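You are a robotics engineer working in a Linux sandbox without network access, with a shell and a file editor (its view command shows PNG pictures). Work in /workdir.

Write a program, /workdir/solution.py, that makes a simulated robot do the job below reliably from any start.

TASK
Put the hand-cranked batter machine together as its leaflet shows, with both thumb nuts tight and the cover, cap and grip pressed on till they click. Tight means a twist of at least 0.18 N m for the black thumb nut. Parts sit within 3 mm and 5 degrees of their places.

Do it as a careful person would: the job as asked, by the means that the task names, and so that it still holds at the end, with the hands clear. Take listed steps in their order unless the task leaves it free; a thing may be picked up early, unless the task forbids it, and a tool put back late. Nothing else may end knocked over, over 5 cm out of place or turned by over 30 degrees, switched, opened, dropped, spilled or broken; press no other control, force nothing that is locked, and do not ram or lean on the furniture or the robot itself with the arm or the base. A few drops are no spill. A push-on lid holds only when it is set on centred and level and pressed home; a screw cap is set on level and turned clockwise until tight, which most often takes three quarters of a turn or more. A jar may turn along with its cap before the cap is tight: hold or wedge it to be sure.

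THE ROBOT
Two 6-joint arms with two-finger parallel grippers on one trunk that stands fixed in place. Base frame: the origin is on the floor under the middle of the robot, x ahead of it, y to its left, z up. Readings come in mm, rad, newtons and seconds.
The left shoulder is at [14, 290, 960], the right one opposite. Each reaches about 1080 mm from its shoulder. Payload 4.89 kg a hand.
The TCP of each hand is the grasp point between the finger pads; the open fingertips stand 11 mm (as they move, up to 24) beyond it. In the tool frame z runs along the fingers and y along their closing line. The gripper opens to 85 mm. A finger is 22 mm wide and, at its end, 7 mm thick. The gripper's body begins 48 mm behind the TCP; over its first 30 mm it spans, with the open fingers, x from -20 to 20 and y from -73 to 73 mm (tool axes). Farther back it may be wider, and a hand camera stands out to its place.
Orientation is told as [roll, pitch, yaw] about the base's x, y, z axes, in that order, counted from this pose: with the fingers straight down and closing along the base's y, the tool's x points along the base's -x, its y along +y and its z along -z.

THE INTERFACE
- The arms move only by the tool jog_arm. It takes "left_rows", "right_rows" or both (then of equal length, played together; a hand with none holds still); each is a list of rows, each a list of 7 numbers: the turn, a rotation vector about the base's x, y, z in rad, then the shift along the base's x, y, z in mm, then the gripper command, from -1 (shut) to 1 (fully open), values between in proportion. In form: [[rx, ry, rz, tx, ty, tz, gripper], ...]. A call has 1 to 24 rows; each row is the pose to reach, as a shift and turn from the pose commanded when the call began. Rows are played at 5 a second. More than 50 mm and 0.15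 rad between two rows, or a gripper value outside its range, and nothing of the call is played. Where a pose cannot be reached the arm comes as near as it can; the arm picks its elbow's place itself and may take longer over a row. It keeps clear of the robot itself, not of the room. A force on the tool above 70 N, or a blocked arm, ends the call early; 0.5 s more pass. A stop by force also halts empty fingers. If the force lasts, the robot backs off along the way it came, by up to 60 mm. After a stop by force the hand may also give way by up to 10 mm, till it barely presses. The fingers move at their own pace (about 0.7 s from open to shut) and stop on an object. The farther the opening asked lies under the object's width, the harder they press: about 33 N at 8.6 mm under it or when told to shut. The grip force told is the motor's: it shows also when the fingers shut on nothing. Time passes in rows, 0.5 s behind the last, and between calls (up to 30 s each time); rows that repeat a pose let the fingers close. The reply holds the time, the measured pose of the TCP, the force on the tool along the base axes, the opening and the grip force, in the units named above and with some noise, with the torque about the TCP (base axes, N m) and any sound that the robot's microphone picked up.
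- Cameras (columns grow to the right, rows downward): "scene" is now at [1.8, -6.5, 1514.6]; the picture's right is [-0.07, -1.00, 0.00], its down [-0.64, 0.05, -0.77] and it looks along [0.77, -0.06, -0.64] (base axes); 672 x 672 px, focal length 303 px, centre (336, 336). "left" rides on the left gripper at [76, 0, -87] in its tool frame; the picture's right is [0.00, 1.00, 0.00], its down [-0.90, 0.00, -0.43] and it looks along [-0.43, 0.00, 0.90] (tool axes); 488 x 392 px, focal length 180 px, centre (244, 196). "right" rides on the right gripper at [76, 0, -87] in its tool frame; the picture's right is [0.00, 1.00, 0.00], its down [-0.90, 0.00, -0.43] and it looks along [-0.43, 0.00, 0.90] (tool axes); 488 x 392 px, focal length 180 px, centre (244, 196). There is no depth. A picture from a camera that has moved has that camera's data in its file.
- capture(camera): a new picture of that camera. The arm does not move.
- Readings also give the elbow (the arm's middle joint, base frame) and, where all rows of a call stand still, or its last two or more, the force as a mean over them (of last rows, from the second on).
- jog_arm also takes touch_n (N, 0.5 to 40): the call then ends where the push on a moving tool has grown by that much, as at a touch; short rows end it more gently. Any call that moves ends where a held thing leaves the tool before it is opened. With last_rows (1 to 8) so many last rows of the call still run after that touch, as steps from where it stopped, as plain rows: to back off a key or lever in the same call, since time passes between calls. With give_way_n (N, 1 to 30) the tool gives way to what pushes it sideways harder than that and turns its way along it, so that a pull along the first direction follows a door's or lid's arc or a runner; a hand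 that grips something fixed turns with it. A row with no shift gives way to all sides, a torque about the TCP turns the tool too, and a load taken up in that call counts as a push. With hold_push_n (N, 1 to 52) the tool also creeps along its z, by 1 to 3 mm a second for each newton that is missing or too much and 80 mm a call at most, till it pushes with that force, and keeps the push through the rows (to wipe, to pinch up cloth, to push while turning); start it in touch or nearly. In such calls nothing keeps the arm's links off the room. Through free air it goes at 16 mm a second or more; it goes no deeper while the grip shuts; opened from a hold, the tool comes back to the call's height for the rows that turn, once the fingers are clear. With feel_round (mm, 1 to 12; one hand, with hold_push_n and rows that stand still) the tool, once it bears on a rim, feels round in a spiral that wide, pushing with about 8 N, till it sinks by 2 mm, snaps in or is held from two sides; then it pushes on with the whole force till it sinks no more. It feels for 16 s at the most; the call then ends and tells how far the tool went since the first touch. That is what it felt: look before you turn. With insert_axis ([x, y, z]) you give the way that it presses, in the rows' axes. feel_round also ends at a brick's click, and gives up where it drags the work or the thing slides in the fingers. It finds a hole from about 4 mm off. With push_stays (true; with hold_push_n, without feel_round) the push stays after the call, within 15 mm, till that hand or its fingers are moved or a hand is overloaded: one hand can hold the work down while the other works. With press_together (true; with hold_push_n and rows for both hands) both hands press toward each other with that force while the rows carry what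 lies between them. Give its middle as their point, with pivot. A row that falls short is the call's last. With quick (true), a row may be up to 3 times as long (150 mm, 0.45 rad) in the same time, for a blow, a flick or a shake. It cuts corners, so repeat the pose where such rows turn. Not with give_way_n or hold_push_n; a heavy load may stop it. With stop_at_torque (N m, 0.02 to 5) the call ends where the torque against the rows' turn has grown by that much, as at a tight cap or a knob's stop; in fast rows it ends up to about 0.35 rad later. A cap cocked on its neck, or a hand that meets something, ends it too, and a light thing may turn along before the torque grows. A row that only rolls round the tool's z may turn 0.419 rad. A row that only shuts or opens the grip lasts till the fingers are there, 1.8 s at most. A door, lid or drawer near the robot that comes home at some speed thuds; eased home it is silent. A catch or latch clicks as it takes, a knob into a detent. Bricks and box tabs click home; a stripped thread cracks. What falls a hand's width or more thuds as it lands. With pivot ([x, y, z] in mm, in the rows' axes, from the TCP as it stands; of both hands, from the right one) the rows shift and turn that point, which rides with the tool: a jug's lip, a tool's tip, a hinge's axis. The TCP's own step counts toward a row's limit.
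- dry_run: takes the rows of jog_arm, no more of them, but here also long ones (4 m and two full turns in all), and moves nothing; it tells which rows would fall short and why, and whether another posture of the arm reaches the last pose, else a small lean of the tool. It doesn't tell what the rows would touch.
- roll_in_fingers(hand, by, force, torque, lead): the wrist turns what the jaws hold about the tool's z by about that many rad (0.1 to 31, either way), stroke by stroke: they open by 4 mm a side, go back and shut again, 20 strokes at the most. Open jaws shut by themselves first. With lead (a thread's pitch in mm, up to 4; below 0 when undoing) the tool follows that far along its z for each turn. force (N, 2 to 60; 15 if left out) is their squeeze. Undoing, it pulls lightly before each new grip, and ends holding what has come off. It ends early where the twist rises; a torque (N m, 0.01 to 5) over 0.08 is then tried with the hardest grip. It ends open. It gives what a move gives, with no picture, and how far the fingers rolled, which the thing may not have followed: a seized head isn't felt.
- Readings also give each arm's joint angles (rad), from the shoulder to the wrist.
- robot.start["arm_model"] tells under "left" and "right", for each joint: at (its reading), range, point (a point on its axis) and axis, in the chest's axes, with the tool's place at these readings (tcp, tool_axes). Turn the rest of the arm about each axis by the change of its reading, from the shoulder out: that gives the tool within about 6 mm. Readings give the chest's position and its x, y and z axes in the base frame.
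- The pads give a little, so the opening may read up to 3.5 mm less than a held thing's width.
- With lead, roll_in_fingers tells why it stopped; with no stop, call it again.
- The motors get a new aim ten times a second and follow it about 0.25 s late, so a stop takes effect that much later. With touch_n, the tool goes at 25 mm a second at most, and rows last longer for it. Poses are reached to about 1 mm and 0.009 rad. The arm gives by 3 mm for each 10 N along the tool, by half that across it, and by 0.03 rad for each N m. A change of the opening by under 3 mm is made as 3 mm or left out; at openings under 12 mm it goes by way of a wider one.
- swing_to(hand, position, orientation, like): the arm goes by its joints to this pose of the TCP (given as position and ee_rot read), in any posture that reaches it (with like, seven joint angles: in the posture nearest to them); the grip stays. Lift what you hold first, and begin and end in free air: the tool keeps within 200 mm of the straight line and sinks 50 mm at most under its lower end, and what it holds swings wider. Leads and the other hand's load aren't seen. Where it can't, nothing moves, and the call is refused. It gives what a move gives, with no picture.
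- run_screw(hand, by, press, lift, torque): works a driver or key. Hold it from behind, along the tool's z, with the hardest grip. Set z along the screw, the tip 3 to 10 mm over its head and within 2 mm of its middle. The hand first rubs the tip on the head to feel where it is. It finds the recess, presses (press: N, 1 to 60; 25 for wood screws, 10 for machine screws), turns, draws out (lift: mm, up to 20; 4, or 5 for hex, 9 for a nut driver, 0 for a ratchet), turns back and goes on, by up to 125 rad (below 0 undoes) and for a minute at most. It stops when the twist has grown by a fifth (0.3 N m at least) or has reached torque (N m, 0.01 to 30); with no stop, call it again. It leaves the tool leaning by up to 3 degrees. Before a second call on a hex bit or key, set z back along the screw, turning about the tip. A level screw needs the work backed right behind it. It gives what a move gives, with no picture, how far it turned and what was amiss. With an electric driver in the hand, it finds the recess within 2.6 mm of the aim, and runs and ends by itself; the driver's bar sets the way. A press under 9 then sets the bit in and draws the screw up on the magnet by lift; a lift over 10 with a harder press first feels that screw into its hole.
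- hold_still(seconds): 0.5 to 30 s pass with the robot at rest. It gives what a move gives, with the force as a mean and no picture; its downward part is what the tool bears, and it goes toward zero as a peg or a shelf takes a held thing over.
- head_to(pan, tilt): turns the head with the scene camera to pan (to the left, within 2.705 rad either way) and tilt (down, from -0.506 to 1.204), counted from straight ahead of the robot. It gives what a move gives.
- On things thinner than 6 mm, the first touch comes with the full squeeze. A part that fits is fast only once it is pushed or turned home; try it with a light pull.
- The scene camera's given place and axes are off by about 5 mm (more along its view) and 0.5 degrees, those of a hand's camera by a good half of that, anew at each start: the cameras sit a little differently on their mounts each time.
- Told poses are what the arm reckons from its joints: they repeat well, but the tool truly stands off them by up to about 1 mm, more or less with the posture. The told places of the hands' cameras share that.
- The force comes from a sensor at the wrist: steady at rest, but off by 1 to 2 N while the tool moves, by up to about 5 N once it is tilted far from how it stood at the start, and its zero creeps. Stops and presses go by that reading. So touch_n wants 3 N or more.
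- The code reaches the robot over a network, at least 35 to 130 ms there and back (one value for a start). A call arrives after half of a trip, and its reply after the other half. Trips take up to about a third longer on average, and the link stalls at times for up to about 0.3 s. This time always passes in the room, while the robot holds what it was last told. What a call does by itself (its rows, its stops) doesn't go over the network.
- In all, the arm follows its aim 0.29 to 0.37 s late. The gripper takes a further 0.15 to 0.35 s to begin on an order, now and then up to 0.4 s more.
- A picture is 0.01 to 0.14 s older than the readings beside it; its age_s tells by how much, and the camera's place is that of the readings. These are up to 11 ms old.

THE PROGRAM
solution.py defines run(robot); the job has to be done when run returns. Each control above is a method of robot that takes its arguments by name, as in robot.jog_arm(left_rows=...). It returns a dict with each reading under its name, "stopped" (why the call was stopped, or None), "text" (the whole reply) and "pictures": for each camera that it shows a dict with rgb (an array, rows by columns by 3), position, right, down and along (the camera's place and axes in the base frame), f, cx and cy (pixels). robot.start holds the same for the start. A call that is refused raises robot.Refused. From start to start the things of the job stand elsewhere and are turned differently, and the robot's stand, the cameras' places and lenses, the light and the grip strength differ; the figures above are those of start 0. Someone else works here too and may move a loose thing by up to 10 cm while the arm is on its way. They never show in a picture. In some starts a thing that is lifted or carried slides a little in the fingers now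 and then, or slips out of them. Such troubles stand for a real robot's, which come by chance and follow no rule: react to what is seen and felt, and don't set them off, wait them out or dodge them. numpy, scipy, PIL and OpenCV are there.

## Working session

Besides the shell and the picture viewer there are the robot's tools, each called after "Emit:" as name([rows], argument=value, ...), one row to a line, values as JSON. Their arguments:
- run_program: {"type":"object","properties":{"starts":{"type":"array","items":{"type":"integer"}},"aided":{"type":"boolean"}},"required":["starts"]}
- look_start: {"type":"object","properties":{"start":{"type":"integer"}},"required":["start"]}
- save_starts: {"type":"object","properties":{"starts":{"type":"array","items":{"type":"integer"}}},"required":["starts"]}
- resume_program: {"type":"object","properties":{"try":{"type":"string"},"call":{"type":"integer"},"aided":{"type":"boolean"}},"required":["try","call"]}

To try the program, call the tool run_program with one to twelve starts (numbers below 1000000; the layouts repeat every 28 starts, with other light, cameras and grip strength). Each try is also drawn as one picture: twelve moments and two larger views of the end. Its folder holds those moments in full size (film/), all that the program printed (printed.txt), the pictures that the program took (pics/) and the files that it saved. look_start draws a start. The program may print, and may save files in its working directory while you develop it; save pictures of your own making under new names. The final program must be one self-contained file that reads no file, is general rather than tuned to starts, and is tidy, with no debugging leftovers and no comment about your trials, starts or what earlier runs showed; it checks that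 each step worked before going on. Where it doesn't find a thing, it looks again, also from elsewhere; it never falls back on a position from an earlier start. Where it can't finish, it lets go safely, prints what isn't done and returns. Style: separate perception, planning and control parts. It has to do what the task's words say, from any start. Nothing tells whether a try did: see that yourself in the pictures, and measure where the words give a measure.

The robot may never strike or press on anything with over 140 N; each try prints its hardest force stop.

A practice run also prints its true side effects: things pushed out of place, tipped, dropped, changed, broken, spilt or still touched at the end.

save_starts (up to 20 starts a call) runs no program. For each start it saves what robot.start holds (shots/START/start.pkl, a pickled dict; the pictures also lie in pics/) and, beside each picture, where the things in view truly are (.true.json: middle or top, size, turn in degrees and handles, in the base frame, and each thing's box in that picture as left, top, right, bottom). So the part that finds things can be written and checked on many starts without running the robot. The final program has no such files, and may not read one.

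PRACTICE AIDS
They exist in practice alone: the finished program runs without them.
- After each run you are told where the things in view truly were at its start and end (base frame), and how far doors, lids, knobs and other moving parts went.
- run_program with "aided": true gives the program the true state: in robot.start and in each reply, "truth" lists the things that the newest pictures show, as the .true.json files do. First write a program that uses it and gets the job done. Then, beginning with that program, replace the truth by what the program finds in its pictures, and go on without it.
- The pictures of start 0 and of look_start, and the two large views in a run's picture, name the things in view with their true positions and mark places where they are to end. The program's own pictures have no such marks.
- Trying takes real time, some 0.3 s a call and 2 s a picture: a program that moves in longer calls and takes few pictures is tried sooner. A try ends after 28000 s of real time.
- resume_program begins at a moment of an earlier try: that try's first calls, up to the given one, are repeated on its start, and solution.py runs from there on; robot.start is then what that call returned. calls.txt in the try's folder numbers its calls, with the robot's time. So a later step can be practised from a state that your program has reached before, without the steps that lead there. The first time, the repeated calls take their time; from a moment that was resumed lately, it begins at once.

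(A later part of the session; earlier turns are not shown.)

```bash
cd /workdir && wc -l src/*.py && cat src/a_geometry.py src/b_vision.py
```

```text
  275 src/a_geometry.py
  308 src/b_vision.py
  328 src/c_finding.py
  277 src/d_planning.py
  135 src/e_control.py
  310 src/f_job.py
 1633 total
"""Puts the hand-cranked batter machine together as its leaflet shows.

Lengths are in mm, angles in rad and forces in N. A pose is a 4 x 4 matrix in the base frame.
The parts of the file: geometry, perception, planning, control and the job itself.
"""
import functools
import itertools
from typing import NamedTuple

import cv2
import numpy as np
from scipy import ndimage
from scipy.spatial.transform import Rotation

# ======================================================================================
# Geometry: poses, and the shapes of the parts and of the hand
# ======================================================================================

DEG = np.pi / 180
UP = np.array([0.0, 0.0, 1.0])


def pose(x=0.0, y=0.0, z=0.0, yaw=0.0):
    c, s = np.cos(yaw), np.sin(yaw)
    return np.array([[c, -s, 0, x], [s, c, 0, y], [0, 0, 1, z], [0, 0, 0, 1.0]])


def motion(shift=(0, 0, 0), turn=(0, 0, 0)):
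    result = np.eye(4)
    result[:3, :3] = Rotation.from_rotvec(turn).as_matrix()
    result[:3, 3] = shift
    return result


def inverse(frame):
    return np.linalg.inv(frame)


def carry(frame, points):
    return np.asarray(points, float) @ frame[:3, :3].T + frame[:3, 3]


def raised(frame, height):
    return pose(z=height) @ frame


def at_height(frame, height):
    return raised(frame, height - frame[2, 3])


def swung(frame, centre, angle):
    """The frame turned about the vertical through the centre's origin."""
    return motion(centre[:3, 3], angle * UP) @ motion(-centre[:3, 3]) @ frame


def turn_between(start, end):
    return Rotation.from_matrix(end[:3, :3] @ start[:3, :3].T).as_rotvec()


def angle_between(start, end):
    return float(np.linalg.norm(turn_between(start, end)))


def between(start, end, share):
    frame = motion(turn=share * turn_between(start, end)) @ start
    frame[:3, 3] = start[:3, 3] + share * (end - start)[:3, 3]
    return frame


def distance(first, second):
    return float(np.linalg.norm(first[:3, 3] - second[:3, 3]))


def yaw_of(frame):
    return float(np.arctan2(frame[1, 0], frame[0, 0]))


def tilt_of(frame):
    return float(np.arccos(np.clip(frame[2, 2], -1, 1)))


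def wrap(angle, period=2 * np.pi):
    return (angle + period / 2) % period - period / 2


def unit(vectors):
    return vectors / (np.linalg.norm(vectors, axis=-1, keepdims=True) + 1e-12)


def arc(radius, x=0.0, y=0.0, first=0.0, last=352.5, count=48):
    angles = np.linspace(first, last, count) * DEG
    return np.c_[x + radius * np.cos(angles), y + radius * np.sin(angles)]


def mirrored(quarter):
    """A whole outline from its first quadrant."""
    half = np.r_[quarter, quarter[::-1] * [-1, 1]]
    return np.r_[half, -half]


def oblong(length, width, corner=0.0, x=0.0):
    return mirrored(arc(corner, length / 2 - corner, width / 2 - corner, 0, 90, 4)) + [x, 0]


def cog(teeth, flank):
    """A gear's outline, with a tooth on the x axis; the flank lists (radius, half thickness)."""
    tooth = [(r, -np.arcsin(h / r)) for r, h in flank] + [(r, np.arcsin(h / r)) for r, h in flank[::-1]]
    return np.array([[r * np.cos(a + 2 * np.pi * k / teeth), r * np.sin(a + 2 * np.pi * k / teeth)]
                     for k in range(teeth) for r, a in tooth])


def prism(colour, low, high, *outlines, step=0.5):
    """Slices (height, colour, is a top face, outlines) of a solid with upright walls."""
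    heights = np.linspace(low, high, int(np.ceil((high - low) / step)) + 1)
    return [(z, colour, z == heights[-1], outlines) for z in heights]


def turned(colour, profile, x=0.0, step=0.5, flat_top=True, section=arc):
    """Slices of a solid whose profile lists (height, radius)."""
    heights, radii = np.array(profile, float).T
    levels = np.linspace(heights[0], heights[-1], int(np.ceil((heights[-1] - heights[0]) / step)) + 1)
    return [(z, colour, flat_top and z == levels[-1], (section(np.interp(z, heights, radii)) + [x, 0],))
            for z in levels]


def laid_down(slices, frame):
    """The level slices of a slim solid that lies in this pose, with its y axis level."""
    sides = [np.array(sorted(outline[outline[:, 1] >= 0].tolist())).T for _, _, _, (outline,) in slices]
    result = []
    for level in np.arange(0.25, 30, 0.5):
        rim = []
        for (z, colour, _, _), side in zip(slices, sides):
            x = (level - frame[2, 3] - z * frame[2, 2]) / frame[2, 0]
            y = np.interp(x, *side, left=0, right=0)
            rim.append((y > 0 and colour, carry(frame, (x, y, z))[:2]))
        for colour, stretch in itertools.groupby(rim, key=lambda point: point[0]):
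            half = np.array([point for _, point in stretch])
            if colour:
                result.append((level, colour, False, (np.r_[half, half[::-1] * [1, -1]],)))
    return result


def square(half):
    return oblong(2 * half, 2 * half)


def both_sides(solid, x):
    return solid(x) + solid(-x)


TABLE = 740.0
WORK_AREA = np.array([[540.0, -580.0], [1120.0, 460.0]])
POST_X, SLOT_X, CRANK_LENGTH = 104.0, 40.5, 54.0
BASE_TOP, SHOULDER, STUD_TOP = 16.0, 124.0, 146.0
PLATE, COLLAR, HEAD_TOP, BLADE, HOLDER_TOP = 10.0, 3.0, 23.0, 92.0, 104.0
HUB_TOP, CRANK_TOP, CAP_FOOT, REST_TOP = 29.3, 9.0, 40.5, 12.0
LEAFLET_LEAN, CRANK_DROOP = 30 * DEG, 2 * DEG

KEYHOLE = mirrored(np.r_[arc(7.25, 0, 0, 0, 56.5, 8), [[4, 22]]])
BRIDGE_OUTLINE = mirrored(np.r_[arc(16, POST_X, 0, 0, 90, 7), [[64.8, 16]], arc(22, 43, 15, 30, 90, 3)])
COVER_OUTLINE = mirrored(np.r_[arc(21, SLOT_X, 0, 0, 90, 12), arc(34.3, 0, 0, 37.8, 90, 12)])
CRANK_OUTLINE = np.r_[arc(12, 0, 0, 38.7, 321.3, 36), arc(9, CRANK_LENGTH, 0, -123.6, 123.6, 28)]

# Each shape stands on z = 0, but for the beater, which hangs from the underside of its collar.
SHAPES = {
    "stand": prism("green", 0, BASE_TOP, oblong(244, 132, 30))
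    + prism("steel", BASE_TOP, 21, arc(51.3), arc(47.3))
    + both_sides(lambda x: turned("steel", [(BASE_TOP, 12), (19, 8)], x)
                 + turned("mirror", [(19.5, 8), (SHOULDER - 1, 8)], x, step=1.5, flat_top=False)
                 + turned("steel", [(SHOULDER - 0.5, 8), (SHOULDER, 8)], x)
                 + turned("steel", [(SHOULDER, 4), (STUD_TOP - 1.5, 4), (STUD_TOP, 3)], x), POST_X),
    "bowl": turned("cream", [(0, 45), (6, 45), (20, 65), (40, 75), (65, 80), (88, 81)], step=2, flat_top=False)
    + prism("red", 89.5, 91.5, arc(83, count=120, last=357), arc(79.5, count=120, last=357))[:-1],
    "bridge": prism("green", 0, PLATE, BRIDGE_OUTLINE, KEYHOLE + [SLOT_X, 0], KEYHOLE - [SLOT_X, 0],
                    arc(4.5, POST_X), arc(4.5, -POST_X))
    + turned("steel", [(PLATE, 4), (19.5, 4), (21, 3)]),
    "nut": turned("black", [(0, 13.1), (14, 13.1), (16, 10.6), (17, 5)], flat_top=False),
    "holder": prism("wood", 0, 8, oblong(144, 84), step=1)
    + both_sides(lambda x: prism("wood", 8, 94, oblong(8, 60, x=x), step=1), 61)
    + prism("wood", 94, HOLDER_TOP, oblong(128, 64, 6), KEYHOLE + [SLOT_X, 0], KEYHOLE - [SLOT_X, 0]),
    "beater": turned("white", [(-BLADE, 11), (-79, 20), (-42, 20), (-30.5, 4)], step=1, flat_top=False,
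                     section=lambda half: oblong(4.6, 2 * half))
    + turned("steel", [(-30, 3.5), (-10.5, 3.5), (-10, 7), (-0.5, 7)], step=1, flat_top=False)
    + turned("steel", [(0.1, 11), (COLLAR, 11)])
    + turned("steel", [(COLLAR, 5), (HEAD_TOP - 2, 5)], flat_top=False, section=square)
    + turned("bevel", [(HEAD_TOP - 1.9, 5), (HEAD_TOP, 3.8)], section=square),
    "small gear": prism("gold", 0, 12, cog(9, [(9.6, 1.8), (13, 1.7), (16, 0.5)]), square(5.3)),
    "large gear": prism("red", 0, 12, cog(18, [(23.2, 1.9), (26.5, 1.7), (29.5, 0.6)]))
    + turned("red", [(12, 9), (HUB_TOP, 9)])
    + turned("steel", [(HUB_TOP, 5), (37, 5), (38.5, 4)], section=square)
    + turned("steel", [(38.5, 3.5), (47.5, 3.5), (49, 2.5)]),
    "cover": prism("clear", 0, 27.5, COVER_OUTLINE, arc(10)),
    "crank": prism("steel", 0, CRANK_TOP, CRANK_OUTLINE, square(5.3))
    + turned("steel", [(CRANK_TOP, 4), (28.5, 4), (30, 3)], CRANK_LENGTH),
    "cap": turned("red", [(0, 9.1), (10, 9.1), (13, 6.8), (14, 3)], flat_top=False),
    "grip": turned("brown", [(0, 9), (4, 9), (8, 8.5), (18, 12), (25, 13), (31, 11.5), (35, 7), (36, 3)],
                   flat_top=False),
    "rest": prism("wood", 0, REST_TOP, oblong(100, 12), oblong(12, 84, x=56), oblong(12, 84, x=-56), step=1),
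    "leaflet": [(z, "table", False, (oblong(420, 8) + [0, 4 + z * np.tan(LEAFLET_LEAN)],)) for z in range(0, 266, 5)],
}

# The poses in which parts come to rest: upright, fallen over with the top towards x, or on their heads.
RESTING = {kind: pose() for kind in SHAPES} | {
    "fallen beater": motion((60, 0, 11), (0, 84.6 * DEG, 0)), "fallen grip": motion((-18, 0, 9), (0, 80.3 * DEG, 0)),
    "fallen nut": motion((-8, 0, 13.7), (0, np.pi / 2, 0)), "upturned nut": motion((0, 0, 17), (0, np.pi, 0)),
    "fallen cap": motion((-6.5, 0, 9.6), (0, np.pi / 2, 0)), "upturned cap": motion((0, 0, 14), (0, np.pi, 0))}
SHAPES |= {f"fallen {kind}": laid_down(SHAPES[kind], RESTING[f"fallen {kind}"])
           for kind in ("beater", "grip", "nut", "cap")}
SHAPES |= {f"upturned {kind}": [(SHAPES[kind][-1][0] - z, *rest) for z, *rest in SHAPES[kind][::-1]]
           for kind in ("nut", "cap")}
CORNERS = {kind: np.concatenate([np.c_[line, np.full(len(line), z)] for z, _, _, lines in slices for line in lines])
           for kind, slices in SHAPES.items()}
ROUND = ("bowl", "nut", "cap", "grip", "upturned nut", "upturned cap")


def like_poses(kind, frame):
    """The poses that are as good as this one: for a round part, any turn about its axis."""
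    return [frame @ pose(yaw=turn * DEG) for turn in range(0, 360, 15 if kind in ROUND else 360)]


class Part:
    """A thing with its pose, and the thing that it rides on, if that is not the table."""

    def __init__(self, kind, frame, base=None):
        self.kind, self.pose, self.base = kind, frame, base
        self.handled = False

    def at(self, frame):
        return Part(self.kind, frame)

    def shape(self):
        """The name of its shape as it stands or lies."""
        return ("", "fallen ", "upturned ")[round(tilt_of(self.pose) / (np.pi / 2))] + self.kind

    def corners(self):
        return carry(self.pose, CORNERS[self.kind])


FINGERS_DOWN = np.diag([-1.0, 1.0, -1.0, 1.0])


def tool_pose(x, y, z, yaw=0.0, lean=0.0):
    """Fingers down; a lean about the closing line swings them away from the camera's side."""
    return pose(x, y, z, yaw) @ motion(turn=(0, -lean, 0)) @ FINGERS_DOWN


def finger_shift(width):
    """How far a finger stands (along the tool's y and z) from where it is when wide open."""
    across = width / 2 - 42.5
    return np.array([across, np.sqrt(57.1 ** 2 - (37.6 + across) ** 2) - 43.0])


def fingertip(width):
    return 11.3 + finger_shift(width)[1]


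def hand_links(width):
    """The gripper as convex plates: (half extent along the tool's x, corners in its y and z)."""
    shift = finger_shift(width)
    swing = np.arctan2(43.0 + shift[1], 37.6 + shift[0]) - np.arctan2(43.0, 37.6)
    knee = [30.6, -83.2] + pose(yaw=swing)[:2, :2] @ [31.5, -3.8]

    def link(radius, *joints):
        return np.concatenate([arc(radius, *joint, 0, 315, 8) for joint in joints])

    inner, outer = shift + [50.3, -33.7], shift + [68.2, -39.7]
    finger = [(11.0, shift + [[42.5, -26.5], [50, -26.5], [50, 11.3], [42.5, 11.3]]),
              (7.5, shift + [[50, -34], [56, -34], [56, -2], [50, 2]]),
              (7.5, link(6.5, inner, outer)),
              (19.5, link(6.5, inner, (12.7, -76.7))),
              (13.5, link(6.5, outer, knee))]
    palm = (20.0, np.array([[-16, -48], [16, -48], [38, -62], [38, -80], [-38, -80], [-38, -62.0]]))
    return [palm] + [(half, corners * [side, 1]) for half, corners in finger for side in (1, -1)]


# ======================================================================================
# Perception: pictures, the hand cameras' mounts, and shapes fitted to the edges seen
# ======================================================================================

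# How each surface differs from the table in brightness (where that is sure), redness and yellowness.
TINTS = {"table": (0, 0, 0), "steel": (0, 0, 0), "bevel": (0, 0, 0), "mirror": (0, 0, 0), "black": (-1, 0, 0),
         "white": (0.8, 0, 0), "green": (0, -0.29, 0), "red": (0, 0.6, 0.3), "gold": (0, 0.15, 0.42),
         "wood": (0, 0.3, 0.38), "brown": (0, 0.29, 0.29), "cream": (0, 0.05, 0.17), "clear": (0, -0.06, -0.09)}

# Each colour's brightness, with redness and yellowness as shares of it; and how far these may stray.
HUES = {"green": ((0.58, -0.45, -0.1), (0.5, 0.25, 0.3)), "red": ((0.45, 1.1, 0.6), (0.5, 0.55, 0.4)),
        "gold": ((0.6, 0.26, 0.7), (0.6, 0.2, 0.27)), "wood": ((0.6, 0.3, 0.44), (0.5, 0.15, 0.2)),
        "brown": ((0.45, 0.47, 0.46), (0.45, 0.2, 0.2)), "black": ((0.2, 0, 0), (0.28, 0.25, 0.25)),
        "clear": ((0.88, -0.07, -0.1), (0.6, 0.08, 0.08)), "cream": ((0.7, 0.07, 0.2), (0.6, 0.14, 0.14)),
        "steel": ((0.85, 0, -0.02), (0.9, 0.12, 0.12)), "white": ((1.4, 0, 0), (0.45, 0.12, 0.12))}

NOMINAL_MOUNT = motion((76.2, 0, -86.2), (0, -25.49 * DEG, 0)) @ pose(yaw=90 * DEG)

# Straight edges in the outline of one half of the open gripper: both ends, in the tool frame.
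GRIPPER_EDGES = np.array([
    [11.94, -72.01, -54.07, 11.94, -73.69, -40.79], [7.28, -65.75, -32.58, 7.28, -60.81, -30.78],
    [7.14, -55.73, -21.45, 7.14, -55.65, -3.65], [10.73, -49.18, 1.59, 10.73, -49.15, 7.57],
    [11.02, -48.00, 8.02, 11.02, -42.56, 7.72], [7.36, -42.50, 11.30, -4.66, -42.50, 11.31],
    [-10.64, -42.50, 7.39, -10.67, -42.50, -23.98], [16.75, -30.78, -46.82, 16.75, -21.06, -58.17],
    [10.74, -14.79, -48.14, 10.73, -8.21, -48.14], [11.57, -7.14, -48.77, 8.46, -0.84, -48.77],
    [22.69, -36.43, -57.86, 22.69, -27.84, -67.28], [-12.14, -58.65, -56.70, -12.14, -60.56, -40.72],
]).reshape(-1, 2, 3)


def sample(image, pixels):
    """The image's values at an array of (column, row) places, of shape (a, b, 2)."""
    return cv2.remap(image, pixels.astype(np.float32), None, cv2.INTER_LINEAR, borderMode=cv2.BORDER_REPLICATE)


class View:
    """A picture with its camera's pose, as channels of brightness, redness and yellowness."""

    def __init__(self, picture, mount=None, width=None):
        self.f = picture["f"]
        self.centre = np.array([picture["cx"], picture["cy"]]) - 0.5
        self.camera = np.eye(4)
        self.camera[:3] = np.c_[picture["right"], picture["down"], picture["along"], picture["position"]]
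        rgb = np.asarray(picture["rgb"], np.float32)
        self.free = np.ones(rgb.shape[:2], np.uint8)
        if mount is not None:
            self.tool = self.camera @ inverse(NOMINAL_MOUNT)
            self.camera = self.tool @ mount
            self.mask_gripper(width)
        self.free = cv2.erode(self.free, np.ones((5, 5), np.uint8), borderValue=0)
        self.rgb = rgb / self.white(rgb)
        mix = np.float32([[1 / 3, 1, 0.5], [1 / 3, -1, 0.5], [1 / 3, 0, -1]])
        self.channels = self.rgb @ mix
        self.slopes = [ndimage.gaussian_filter(self.channels, (0.8, 0.8, 0), order=order)
                       for order in ((0, 1, 0), (1, 0, 0))]

    def mask_gripper(self, width):
        for half, corners in hand_links(width):
            points = [(x, *corner) for corner in corners for x in (half, -half)]
            pixels = np.round(self.project(carry(self.tool, points))).astype(np.int32)
            cv2.fillConvexPoly(self.free, cv2.convexHull(pixels), 0)

    def mask_part(self, part):
        for z, _, _, outlines in SHAPES[part.kind]:
            for line in outlines:
                pixels = self.project(carry(part.pose, np.c_[line, np.full(len(line), z)]))
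                cv2.drawContours(self.free, [np.round(pixels).astype(np.int32)], 0, 0, cv2.FILLED)

    def white(self, rgb):
        """The colour of the grey table top: the usual one among the brighter pixels that fall on it."""
        rows, cols = np.multiply(np.nonzero(self.free[::4, ::4]), 4)
        places = self.on_plane(np.c_[cols, rows], TABLE)[:, :2]
        on_table = np.all((places > WORK_AREA[0] + 50) & (places < WORK_AREA[1] - 50), axis=1)
        pixels = cv2.blur(rgb, (5, 5))[rows, cols][on_table | (on_table.sum() < 200)] + 1
        return np.median(pixels[pixels.min(1) >= np.percentile(pixels.min(1), 50)], axis=0)

    def likeness(self, colour, pixels):
        """How much the picture has this colour at these places, from 0 to 1."""
        hue = sample(self.channels, pixels)
        hue[..., 1:] /= np.maximum(hue[..., :1], 0.15)
        usual, stray = HUES[colour]
        return np.clip(1.5 - (((hue - usual) / stray) ** 2).sum(-1), 0, 1)

    def project(self, points):
        local = (points - self.camera[:3, 3]) @ self.camera[:3, :3]
        return local[..., :2] / np.maximum(local[..., 2:], 5.0) * self.f + self.centre

    def rays(self, pixels):
        flat = (np.asarray(pixels, float) - self.centre) / self.f
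        return np.concatenate([flat, np.ones_like(flat[..., :1])], -1) @ self.camera[:3, :3].T

    def on_plane(self, pixels, height, frame=np.eye(4)):
        """Where these pixels' rays reach a height of the frame, in that frame."""
        eye = carry(inverse(frame), self.camera[:3, 3])
        rays = self.rays(pixels) @ frame[:3, :3]
        return eye + rays * ((height - eye[2]) / np.minimum(rays[..., 2], -1e-3))[..., None]

    def shows(self, pixels):
        limit = np.array(self.free.shape[::-1]) - 1
        index = np.clip(np.round(pixels), 0, limit).astype(int)
        return self.free[index[..., 1], index[..., 0]] > 0


def peaks(profiles, offsets, pull=0.0):
    """The place and height of the best peak in each row; pull favours those near the middle."""
    inner = profiles[:, 1:-1]
    is_peak = (inner >= profiles[:, :-2]) & (inner > profiles[:, 2:]) & (inner > 0)
    best = np.argmax(is_peak * inner / (1 + pull * offsets[1:-1] ** 2), axis=1)
    rows = np.arange(len(best))
    before, top, after = (profiles[rows, best + k] for k in range(3))
    fraction = np.clip(0.5 * (before - after) / np.minimum(before - 2 * top + after, -1e-9), -1, 1)
    return offsets[best + 1] + fraction * (offsets[1] - offsets[0]), top * is_peak[rows, best]


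def robust_solve(misses, weights, spread, softness, start):
    """The parameters, each held near zero by its spread, that make the misses (pixels) least."""
    scaled = start / spread
    for _ in range(6):
        now = misses(scaled * spread)
        slopes = np.array([misses((scaled + 1e-3 * e) * spread) - now for e in np.eye(len(spread))]) / 1e-3
        trust = weights / (1 + (now / softness) ** 2)
        scaled = scaled - np.linalg.solve((slopes * trust) @ slopes.T + np.eye(len(spread)),
                                          slopes @ (trust * now) + scaled)
    return scaled * spread


def find_mount(picture):
    """The camera's true pose in the tool frame, from the open gripper's outline; and its support."""
    view = View(picture)
    view.camera = NOMINAL_MOUNT
    bright = np.asarray(picture["rgb"], np.float32).max(2)
    edges = np.r_[GRIPPER_EDGES, GRIPPER_EDGES[:, ::-1] * [1, -1, 1]]
    along = np.repeat(edges[:, 1] - edges[:, 0], 10, axis=0)
    points = np.repeat(edges[:, 0], 10, axis=0) + along * np.tile(np.linspace(0.05, 0.95, 10), len(edges))[:, None]
    tangents = unit(view.project(points + 0.01 * along) - view.project(points))
    normals = tangents[:, ::-1] * [1, -1]

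    shifts = np.array(list(itertools.product(np.arange(-12, 12.1, 1.5), repeat=3)))
    pixels = view.project(points - shifts[:, None])
    contrast = sample(bright, pixels + 3 * normals) - sample(bright, pixels - 3 * normals)
    error = np.r_[shifts[np.argmax(np.clip(contrast, 0, 60).sum(1))], np.zeros(4)]

    def outline(values):
        view.camera = motion(NOMINAL_MOUNT[:3, 3] + values[:3], values[3:6])
        view.camera[:3, :3] = view.camera[:3, :3] @ NOMINAL_MOUNT[:3, :3]
        return view.project(points) + values[6] * normals

    def misses(values):
        return ((outline(values) - seen) * normals).sum(1)

    for reach in (5, 3, 3):
        offsets = np.arange(-reach, reach + 0.1, 0.25)
        lines = outline(error)[:, None] + normals[:, None] * offsets[:, None]
        profiles = sum(sample(bright, lines + k * tangents[:, None]) for k in (-0.7, 0, 0.7)) / 3
        found, strength = peaks(ndimage.gaussian_filter1d(profiles, 2.8, axis=1, order=1), offsets)
        seen = outline(error) + normals * found[:, None]
        error = robust_solve(misses, 10 * np.clip(strength / 5, 0, 1), np.array([5, 5, 5, 0.005, 0.005, 0.005, 0.3]),
                             reach / 12, error)
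    support = np.mean((np.abs(misses(error)) < 0.4) & (strength > 1))
    return view.camera, support


class Edges:
    """The edges that a part would show in a view, with the other parts before and behind it."""

    FINE = 3

    def __init__(self, view, part, others=(), most=700):
        self.view = view
        self.points, self.normals = np.zeros((0, 3)), np.zeros((0, 2))
        self.contrast, self.colours = np.zeros((0, 3)), np.zeros(0, str)
        own = view.project(part.corners())
        corner = np.maximum(np.floor(own.min(0)) - 4, 0)
        far_corner = np.minimum(np.ceil(own.max(0)) + 4, view.free.shape[::-1])
        size = (far_corner - corner).astype(int) * self.FINE
        if size.min() > 8 * self.FINE:
            spans = [(other, view.project(other.corners()[::5])) for other in others]
            slices = self.stack(part, [other for other, span in spans
                                       if np.all(span.max(0) > corner) and np.all(span.min(0) < far_corner)])
            order = np.zeros(size[::-1], np.uint16)
            for number, piece in enumerate(slices, 1):
                cv2.fillPoly(order, [np.round((line - corner) * self.FINE * 16).astype(np.int32) for line in piece[5]],
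                             number, shift=4)
            self.trace(order, corner, slices, part, most)

    def stack(self, part, others):
        """All slices from the bottom up, in which order they hide each other from above."""
        slices = []
        for owner, each in enumerate([part, *others]):
            for z, colour, is_top, outlines in SHAPES[each.kind]:
                if colour != "clear" or owner == 0:
                    origin = each.pose[:3, 3] + z * each.pose[:3, 2]
                    lines = [self.view.project(origin + line @ each.pose[:3, :2].T) for line in outlines]
                    slices.append((origin[2], owner, z, colour, is_top, lines))
        return sorted(slices, key=lambda piece: piece[0])

    def trace(self, order, corner, slices, part, most):
        names = list(TINTS)
        owner = np.array([-1] + [s[1] for s in slices])
        height = np.array([0.0] + [s[2] for s in slices])
        colour = np.array([0] + [names.index(s[3]) for s in slices])
        face = (2 * colour + [False, *(s[4] for s in slices)] + 32 * (owner == 0)).astype(np.uint8)
        faces, rim = face[order], 3 * self.FINE
        inside = np.zeros(order.shape, bool)
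        inside[rim:-rim, rim:-rim] = True
        over = np.zeros(order.shape, bool)
        for axis, way in itertools.product((0, 1), (1, -1)):
            over |= (np.roll(faces, way, axis) != faces) & (np.roll(order, way, axis) < order)
        rows, cols = np.nonzero(over & inside & (faces >= 32))
        visible = np.nonzero(self.view.shows(np.c_[cols, rows] / self.FINE + corner))[0]
        chosen = np.random.default_rng(0).permutation(visible)[:min(most, len(visible) // 2)]
        rows, cols = rows[chosen], cols[chosen]

        disc = np.array([p for p in itertools.product(range(-3, 4), repeat=2) if np.hypot(*p) < 3.3])
        alike = faces[rows[:, None] + disc[:, 1], cols[:, None] + disc[:, 0]] == faces[rows, cols][:, None]
        normals = unit(-(alike @ disc.astype(float)))

        def beside(pixels):
            step = np.round(normals * pixels * self.FINE).astype(int)
            return order[rows + step[:, 1], cols + step[:, 0]]

        front, back, farther, within = order[rows, cols], beside(0.7), beside(2), beside(-2)
        tints = np.array(list(TINTS.values()))
        contrast = tints[colour[back]] - tints[colour[front]]
        tinted = np.linalg.norm(contrast, axis=1) > 0.15
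        alone = (face[farther] == face[back]) & (face[within] == face[front])
        outer = (owner[back] != 0) & (owner[farther] != 0)
        mirror = names.index("mirror")
        keep = ((alone | outer | tinted & (colour[farther] == colour[back])) & (face[back] != face[front])
                & (colour[front] != mirror) & (colour[back] != mirror))
        pixels = np.c_[cols, rows][keep] / self.FINE + corner
        self.points = self.view.on_plane(pixels, height[front[keep]], part.pose)
        self.normals = normals[keep]
        self.contrast = (unit(contrast) * tinted[:, None])[keep]
        self.colours = np.array(names)[colour[front[keep]]]

    def strength(self, pixels):
        """How much the picture has the expected edge at these places: a row for each edge point."""
        slope = sum(sample(self.view.slopes[k], pixels) * self.normals[:, k, None, None] for k in (0, 1))
        expected = (slope * self.contrast[:, None]).sum(2)
        any_kind = np.linalg.norm(slope * [0.7, 1, 1], axis=2)
        return np.where(self.contrast.any(1)[:, None], expected, any_kind) * self.view.shows(pixels)

    def pixels(self, frame):
        return self.view.project(carry(frame, self.points))

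    def match(self, frame, reach):
        """Finds the picture's edge next to each edge point."""
        offsets = np.arange(-reach - 0.5, reach + 0.6, 0.5)
        start = self.pixels(frame)
        found, strength = peaks(self.strength(start[:, None] + self.normals[:, None] * offsets[:, None]),
                                offsets, pull=2 / reach ** 2)
        self.seen = start + self.normals * found[:, None]
        self.weights = np.clip((strength - 0.008) / 0.04, 0, 1)

    def misses(self, frame):
        return ((self.pixels(frame) - self.seen) * self.normals).sum(1)

    def colouring(self, frame):
        """How well the picture has the part's colours inside its edges; bare metal and glass take any."""
        inside = self.pixels(frame)[:, None] - self.normals[:, None] * np.array([1.0, 2.0, 3.5])[:, None]
        shares = [self.view.likeness(colour, inside[self.colours == colour]).max(1)
                  for colour in set(self.colours) - {"steel", "bevel", "white", "clear"}]
        return float(np.concatenate(shares).mean()) if shares else 1.0


def search(view, part, others, reach, yaws=(0.0,), axes=(0, 1)):
    """The best pose within reach along two of the part's axes, and among these turns; and its score."""
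    step = distance(view.camera, part.pose) / view.f
    steps = np.arange(-np.ceil(reach / step), np.ceil(reach / step) + 1) * step
    shifts = np.array(list(itertools.product(steps, repeat=2))) @ part.pose[:3, list(axes)].T
    best = (part.pose, 0.0)
    for yaw in yaws:
        frame = part.pose @ pose(yaw=yaw)
        edges = Edges(view, part.at(frame), others, most=300)
        if len(edges.points) >= 15:
            strength = edges.strength(view.project(carry(frame, edges.points)[:, None] + shifts))
            scores = np.tanh(strength / 0.06).mean(0)
            if scores.max() > best[1]:
                best = (motion(shifts[np.argmax(scores)]) @ frame, float(scores.max()))
    return best


def refine(views, part, others, spread, pivot=np.eye(4), reaches=(3, 2, 1.5)):
    """Fits the pose to the edges; the spread tells how free it is along and about the pivot's axes.

    Gives the pose and the share of the edges that the pictures bear out.
    """
    spread = np.r_[np.maximum(spread, 1e-6), 0.15]
    error = np.zeros(7)

    def frame(values):
        return part.pose @ pivot @ motion(values[:3], values[3:6]) @ inverse(pivot)

    def misses(values):
        return np.concatenate([edges.misses(frame(values)) for edges in sets]) + values[6]

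    for reach in reaches:
        sets = [Edges(view, part.at(frame(error)), others) for view in views]
        sets = [edges for edges in sets if len(edges.points) >= 15]
        if not sets:
            return part.pose, 0.0
        for edges in sets:
            edges.match(frame(error), reach)
        weights = np.concatenate([edges.weights for edges in sets])
        error = robust_solve(misses, weights, spread, reach / 3, error)
    return frame(error), float(np.mean((np.abs(misses(error)) < 0.8) & (weights > 0.15)))
```

```bash
cd /workdir && cat src/c_finding.py
```

```text
# ======================================================================================
# Perception: finding the things on the table and keeping track of them
# ======================================================================================

# What each thing is spotted by: the height and colour of its widest face, and that face's period.
FACES = {"stand": (BASE_TOP, "green", 180), "bowl": (91, "cream", 0), "bridge": (PLATE, "green", 180),
         "holder": (HOLDER_TOP, "wood", 180), "large gear": (12, "red", 20), "small gear": (12, "gold", 40),
         "nut": (9, "black", 0), "grip": (22, "brown", 0), "cap": (7, "red", 0), "cover": (27, "clear", 180),
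         "crank": (CRANK_TOP, "steel", 360)}
FALLEN_FACES = {"fallen beater": (5, "white", 360), "fallen grip": (12, "brown", 360),
                "fallen nut": (14, "black", 180), "fallen cap": (10, "red", 180)}
GEAR_DISCS = {"small gear": 13.0, "large gear": 27.0}
FOUND, SEEN = 0.15, 0.3

# Red (1) and green (-1) spots of the leaflet's print: across the sheet, and up it.
LEAFLET_SPOTS = np.array([
    [-66, 18, 1], [-164, 22, 1], [150, 48, 1], [50, 76, 1], [-10, 88, 1], [50, 134, 1], [152, 146, 1], [-64, 48, 1],
    [-194, 24, -1], [70, 26, -1], [186, 34, -1], [116, 36, -1], [20, 38, -1], [116, 62, -1], [186, 62, -1],
    [-136, 110, -1], [-36, 110, -1], [166, 110, -1], [46, 112, -1], [-174, 118, -1]])


def ground_grid(cell, height):
    x, y = np.meshgrid(*(np.arange(low, high, cell) for low, high in WORK_AREA.T))
    return np.stack([x, y, np.full_like(x, height)], -1)


def along_outline(outline, step):
    """Points at even steps round a closed outline."""
    closed = np.r_[outline, outline[:1]]
    lengths = np.r_[0, np.cumsum(np.linalg.norm(np.diff(closed, axis=0), axis=1))]
    stations = np.linspace(0, lengths[-1], max(4, int(lengths[-1] / step)), endpoint=False)
    return np.stack([np.interp(stations, lengths, column) for column in closed.T], -1)


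def complex_slope(image):
    return (ndimage.gaussian_filter(image, (0.8, 0.8, 0), order=(0, 1, 0))
            + 1j * ndimage.gaussian_filter(image, (0.8, 0.8, 0), order=(1, 0, 0)))


def face_pattern(outlines, half):
    """Kernels for a face, given in cells: its area against its surround, and its edges' directions."""
    area = np.zeros((2 * half + 1, 2 * half + 1), np.float32)
    cv2.fillPoly(area, [np.round(outlines[0] + half).astype(np.int32)], 1)
    surround = cv2.dilate(area, np.ones((7, 7))) - cv2.dilate(area, np.ones((3, 3)))
    edges = np.zeros(area.shape, np.complex64)
    for outline in outlines:
        points = along_outline(outline, 0.5)
        tangents = unit(np.roll(points, -1, 0) - np.roll(points, 1, 0)) @ [1, 1j]
        cols, rows = np.round(points + half).astype(int).T
        np.add.at(edges, (rows, cols), -tangents ** 2)
    edges /= np.abs(edges).sum()
    return area / area.sum() - surround / surround.sum(), edges.real, edges.imag


def spot(view, kind, foot, count=3):
    """The likeliest upright poses of a part anywhere in the view, each with a score up to 1."""
    height, colour, period = (FACES | FALLEN_FACES)[kind]
    outlines = min(SHAPES[kind], key=lambda piece: abs(piece[0] - height) - 0.1 * piece[2])[3]
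    if kind in GEAR_DISCS:
        outlines, period = [arc(GEAR_DISCS[kind])], 0
    middle = (outlines[0].max(0) + outlines[0].min(0)) / 2
    radius = np.linalg.norm(outlines[0] - middle, axis=1).max()
    cell = 3.0 if radius > 50 else 2.0
    grid = ground_grid(cell, foot + height)
    pixels = view.project(grid)
    shown = view.shows(pixels)
    slope = complex_slope(sample(view.channels, pixels))
    edges = (slope ** 2).sum(2) / ((np.abs(slope) ** 2).sum(2) + 0.025 ** 2) * shown
    likeness = view.likeness(colour, pixels) * shown
    if kind == "fallen beater":
        likeness = ndimage.grey_closing(likeness, 8)
    layers = (0 * likeness, 2 * edges.real * likeness, 2 * edges.imag * likeness) if colour == "steel" \
        else (likeness, edges.real, edges.imag)
    yaws = -np.arange(0, max(period * DEG, 1e-6), 3 * cell / radius)
    scores = np.array([sum(cv2.filter2D(layer.astype(np.float32), -1, kernel, borderType=cv2.BORDER_CONSTANT)
                           for layer, kernel in zip(layers, face_pattern(
                               [(line - middle) @ pose(yaw=yaw)[:2, :2].T / cell for line in outlines],
                               int(radius / cell) + 5))) for yaw in yaws]) / 2
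    best = scores.max(0)
    rows, cols = np.nonzero((best == ndimage.maximum_filter(best, 2 * int(radius / cell) + 1)) & (best > 0.25))
    places = sorted(zip(best[rows, cols], rows, cols), reverse=True)[:count]
    return [(pose(*grid[row, col, :2], foot, yaws[scores[:, row, col].argmax()]) @ pose(*-middle), float(score))
            for score, row, col in places]


def upright(kind, height=0.0):
    """The spread of a fit that keeps a part upright."""
    return 5, 5, height, 0, 0, 0 if kind in (*ROUND, "beater") else 0.1


def locate(view, part, others, reach=5.0, yaws=(0.0,), spread=None):
    """A part's pose near where it is thought to be, and how sure the picture makes that (0 to 1)."""
    if part.shape() != part.kind:
        resting = RESTING[part.shape()]
        frame, quality = locate(view, Part(part.shape(), part.pose @ inverse(resting)), others, reach, yaws)
        return frame @ resting, quality
    frame, _ = search(view, part, others, reach, yaws)
    frame, support = refine([view], part.at(frame), others, spread or upright(part.kind))
    edges = Edges(view, part.at(frame), others, most=200)
    return frame, support * min(1.0, 2 * edges.colouring(frame))


def trial_turns(shape):
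    """The turns to try on a part that has fallen, or whose teeth may stand anyhow."""
    if shape in FALLEN_FACES:
        return np.linspace(-0.5, 0.5, 41)[1:] * FALLEN_FACES[shape][2] * DEG
    return np.linspace(-0.5, 0.5, 6, endpoint=False) * FACES[shape][2] * DEG if shape in GEAR_DISCS else (0.0,)


def align_square(view, gear):
    """Of the poses that leave a gear's teeth as they are, the one that also fits its square."""
    x, y = np.meshgrid(*[np.arange(-10, 10.1, 0.5)] * 2)
    height = HUB_TOP + 5 if gear.kind == "large gear" else FACES[gear.kind][0]
    patch = sample(view.channels, view.project(carry(gear.pose, np.stack([x, y, 0 * x + height], -1))))
    slope = complex_slope(patch)[np.hypot(x, y) < 7.5]
    angle = np.angle((slope ** 4 / (np.abs(slope) ** 3 + 1e-12)).sum()) / 4
    turns = np.arange(-4, 5) * FACES[gear.kind][2] * DEG
    note("square", round(angle / DEG, 1))
    frame = gear.pose @ pose(yaw=turns[np.argmin(np.abs(wrap(turns - angle, np.pi / 2)))])
    return frame @ pose(yaw=np.pi) if gear.kind == "large gear" and yaw_of(frame) > 0 else frame


def shows_bore(view, part):
    """Whether a standing nut or cap has a dark hole where its closed top should be."""
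    rings = np.insert([arc(2.0), arc(6.5)], 2, CORNERS[part.kind][:, 2].max(), axis=2)
    middle, around = np.median(sample(view.rgb[..., 0], view.project(carry(part.pose, rings))), axis=1)
    note("bore %.2f" % (middle / around))
    return middle < 0.6 * around


def locate_gripped(view, part, others):
    """A part's pose once the fingers have shut on it, which squares flat sides up with the pads."""
    yaws = (0, np.pi / 2) if part.kind == "large gear" else trial_turns(part.shape())
    frame, quality = locate(view, part, others, 4.0, yaws)
    note("gripped", part.kind, fmt(frame), "q %.2f" % quality, "nominal", fmt(part.pose))
    return align_square(view, part.at(frame)) if part.kind == "small gear" else frame


def likeliest_slip(edges, frame, pivot, spread, count):
    """The best of so many random slips about the pivot: the part's pose after it, and its score."""
    draws = np.random.default_rng(0).normal(size=(count, 6))
    points, scores = carry(inverse(pivot), edges.points), []
    for slips in np.split(draws * spread, count // 500):
        moved = np.einsum("nij,pj->pni", Rotation.from_rotvec(slips[:, 3:]).as_matrix(), points) + slips[:, :3]
        scores.append(np.tanh(edges.strength(edges.view.project(carry(frame @ pivot, moved))) / 0.06).sum(0))
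    scores = np.concatenate(scores) - 1.5 * (draws ** 2).sum(1)
    slip = draws[scores.argmax()] * spread
    return frame @ pivot @ motion(slip[:3], slip[3:]) @ inverse(pivot), scores.max()


def locate_carried(view, part, others, width):
    """A held part's pose: the one that it had, unless the picture shows that it has slid or tipped."""
    pivot = inverse(part.pose) @ pose(*carry(view.tool, (0, 0, fingertip(width) - 6)), yaw_of(view.tool))
    droop = 0.08 if part.kind == "bowl" else 0.004
    firm, slid, tipped = np.array([(0.4, 0.3, 0.4, 0.004, 0.004, 0.004), (0.6, 0.3, 5, 0.004, 0.004, 0.004),
                                   (1.5, 0.4, 5, droop, 0.1, 0.004)])
    edges = Edges(view, part, others, most=400)
    if len(edges.points) < 15:
        return part.pose
    result, (_, best) = part.pose, likeliest_slip(edges, part.pose, pivot, firm, 1000)
    for spread, count, lead in ((slid, 2000, 8), (tipped, 15000, 10 if part.kind == "beater" else 22)):
        frame, score = likeliest_slip(edges, part.pose, pivot, spread, count)
        note("carried" if lead == 8 else "  or", part.kind, fmt(part.pose), "->", fmt(frame), "n %d from %.0f to %.0f" % (len(edges.points), best, score))
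        if score > best + lead:
            result, best = refine([view], part.at(frame), others, spread / 2, pivot, (5, 3, 2, 1.5))[0], score
    return result


class Find(NamedTuple):
    """A shape in a pose, with its score in the best view and the support that all views give it."""
    shape: Part
    score: float
    support: float


def find_shape(views, shape, foot):
    """The likeliest find of a shape at this height anywhere in the views, or None."""
    spots = [(score * unit(view.camera[:3, 3] - frame[:3, 3])[2], view, frame)
             for view in views for frame, score in spot(view, shape, foot)]
    best, found = FOUND, None
    for score, view, frame in sorted(spots, key=lambda each: -each[0]):
        if score > best:
            frame, quality = locate(view, Part(shape, frame), [], yaws=trial_turns(shape))
            if score * quality > best:
                best, found = score * quality, Part(shape, frame)
    return found and Find(found, best, refine(views, found, [], upright(shape))[1])


def find_part(views, part):
    """A loose part's pose, or None; one that has been in the hand may have fallen over, or onto something."""
    feet = (REST_TOP, 0.0) if part.kind == "bridge" else (0.0, BASE_TOP)
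    ways = [(part.kind, feet[0], 1.15)]
    if part.handled or part.kind == "grip":
        ways += [(part.kind, feet[1], 1.0), (f"fallen {part.kind}", 0.0, 1.0)]
    finds = [(find.score * find.support * favour, find) for shape, foot, favour in ways
             if shape in FACES | FALLEN_FACES and (find := find_shape(views, shape, TABLE + foot))]
    note("found", part.kind, *("| %s %s %.2f %.2f" % (f.shape.kind[:6], fmt(f.shape.pose), f.score, f.support) for _, f in finds))
    if not finds:
        return None
    _, (shape, _, support) = max(finds, key=lambda each: each[0])
    if part.handled and shape.kind == part.kind:
        propped, better = refine(views, shape, [], (5, 5, 5, 0.15, 0.15, 0.05), reaches=(5, 4, 3, 2, 1.5))
        note("found propped", fmt(propped), round(better, 2))
        if better > support + 0.2:
            return propped
    return shape.pose @ RESTING[shape.kind] if shape.kind == part.kind or support > 0.5 else None


def find_leaflet(views):
    """The pose of the middle of the leaflet's lower edge, or None."""
    across, up, sign = LEAFLET_SPOTS.T
    spots = np.c_[across, up * np.sin(LEAFLET_LEAN), up * np.cos(LEAFLET_LEAN)]
    places = ground_grid(6.0, TABLE).reshape(-1, 3)
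    best = (0.3, None)
    for yaw in np.arange(-130, -49, 2) * DEG:
        points = places[:, None] + carry(pose(yaw=yaw), spots)
        total, count = 0.0, 0.0
        for view in views:
            pixels = view.project(points)
            shown = view.shows(pixels)
            total = total + np.clip(sample(view.channels[..., 1], pixels) * sign / 0.08, -1, 1) * shown
            count = count + shown
        agreement = total / np.maximum(count, 1)
        scores = np.minimum(agreement[:, sign > 0].mean(1), agreement[:, sign < 0].mean(1))
        if scores.max() > best[0]:
            best = (scores.max(), pose(*places[scores.argmax()], yaw))
    note("leaflet", best[0])
    return best[1]


class Bench:
    """What is known of the things on the table."""

    def __init__(self):
        self.leaflet = Part("leaflet", None)
        self.parts = [self.leaflet] + [Part(kind, None) for kind in (*FACES, "nut", "small gear")]
        self.machine = self.of_kind("stand")

    def of_kind(self, kind):
        return [part for part in self.parts if part.kind == kind]

    def loose(self, kind):
        return [part for part in self.of_kind(kind) if part not in self.machine]

    def others(self, *left_out):
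        return [part for part in self.parts if part.pose is not None and part not in left_out]

    def landmark(self):
        """The part that tells best where the machine stands."""
        return [part for part in self.machine if part.kind in ("stand", "bridge")][-1]

    def move(self, part, frame):
        """Notes a part's new pose, and those of its riders."""
        for rider in self.parts:
            if rider.base is part:
                self.move(rider, frame @ inverse(part.pose) @ rider.pose)
        part.pose = frame

    def move_machine(self, landmark_pose):
        stand = self.machine[0]
        self.move(stand, landmark_pose @ inverse(self.landmark().pose) @ stand.pose)

    def sight(self, view, part, reach=8.0, yaws=(0.0,)):
        """Corrects a part's pose from a close view; tells whether it is there."""
        frame, quality = locate(view, part, self.others(part), reach, yaws)
        note("sight", part.kind, fmt(frame), "q %.2f moved %.1f" % (quality, distance(frame, part.pose)))
        if quality > SEEN and part is self.landmark():
            self.move_machine(frame)
        elif quality > SEEN:
            self.move(part, frame)
        return quality > SEEN

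    def sight_crank(self, view, crank):
        """Notes how far the crank has turned on its axle, from which it droops a little."""
        level = pose(*self.landmark().pose[:2, 3], crank.pose[2, 3], yaw_of(crank.pose))
        crank.pose, _ = locate(view, crank.at(level @ motion(turn=(0, CRANK_DROOP, 0))), self.others(crank), 0.0,
                               np.arange(-30, 31, 1.5) * DEG, (0, 0, 0, 0, 0, 0.1))
        note("crank", fmt(crank.pose), "q %.2f" % _)

    def survey(self, views):
        """Finds the things anew, the large ones first; gives those that the views don't show."""
        if self.leaflet.pose is None:
            self.leaflet.pose = find_leaflet(views)
        if self.leaflet.pose is None:
            return list(self.parts)
        loose = [part for kind in FACES for part in sorted(self.loose(kind), key=lambda part: part.handled)]
        loose += [part for part in self.loose("beater") if part.handled]
        missing, hiding = [], [self.leaflet]
        for part in [self.landmark(), *loose]:
            for view, thing in itertools.product(views, hiding):
                view.mask_part(thing)
            laden = part in self.machine and len(self.machine) > 1
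            frame = self.find_machine(views) if laden else find_part(views, part)
            if frame is None and part.base in (None, *self.machine, *missing):
                missing.append(part)
            hiding = self.enter(part, frame) if frame is not None else []
        return missing

    def find_machine(self, views):
        """The pose of the landmark, which the parts on it partly hide; or None."""
        mark, best = self.landmark(), (SEEN, None)
        views = sorted(views, key=lambda view: distance(view.camera, mark.pose))[:2]
        spots = [frame for view in views for frame, _ in spot(view, mark.kind, mark.pose[2, 3])]
        for start in [mark.pose] + [frame for frame in spots if distance(frame, mark.pose) < 150]:
            start = min((start, start @ pose(yaw=np.pi)), key=lambda frame: angle_between(frame, mark.pose))
            rest = [part.at(start @ inverse(mark.pose) @ part.pose) for part in self.machine if part is not mark]
            frame, _ = search(views[0], mark.at(start), rest, 20.0, np.arange(-10, 11, 2) * DEG)
            frame, support = refine(views, mark.at(frame), rest, upright(mark.kind))
            best = max(best, (support, frame), key=lambda find: find[0])
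        note("machine", round(best[0], 2), best[1] is not None and fmt(best[1]))
        return best[1]

    def enter(self, part, frame):
        """Notes a part that was found; gives it together with what belongs to it."""
        if part.pose is None:
            part.pose = frame
            if part.kind == "holder":
                self.parts += [Part("beater", frame @ pose(x, 0, HOLDER_TOP), part) for x in (-SLOT_X, SLOT_X)]
            if part.kind == "bridge":
                self.parts.append(Part("rest", at_height(frame, TABLE)))
        if part in self.machine:
            self.move_machine(frame)
            return self.machine[1:] if part.kind == "bridge" else self.machine
        self.move(part, frame)
        part.base = None
        return [each for each in self.parts if part in (each, each.base)]
```

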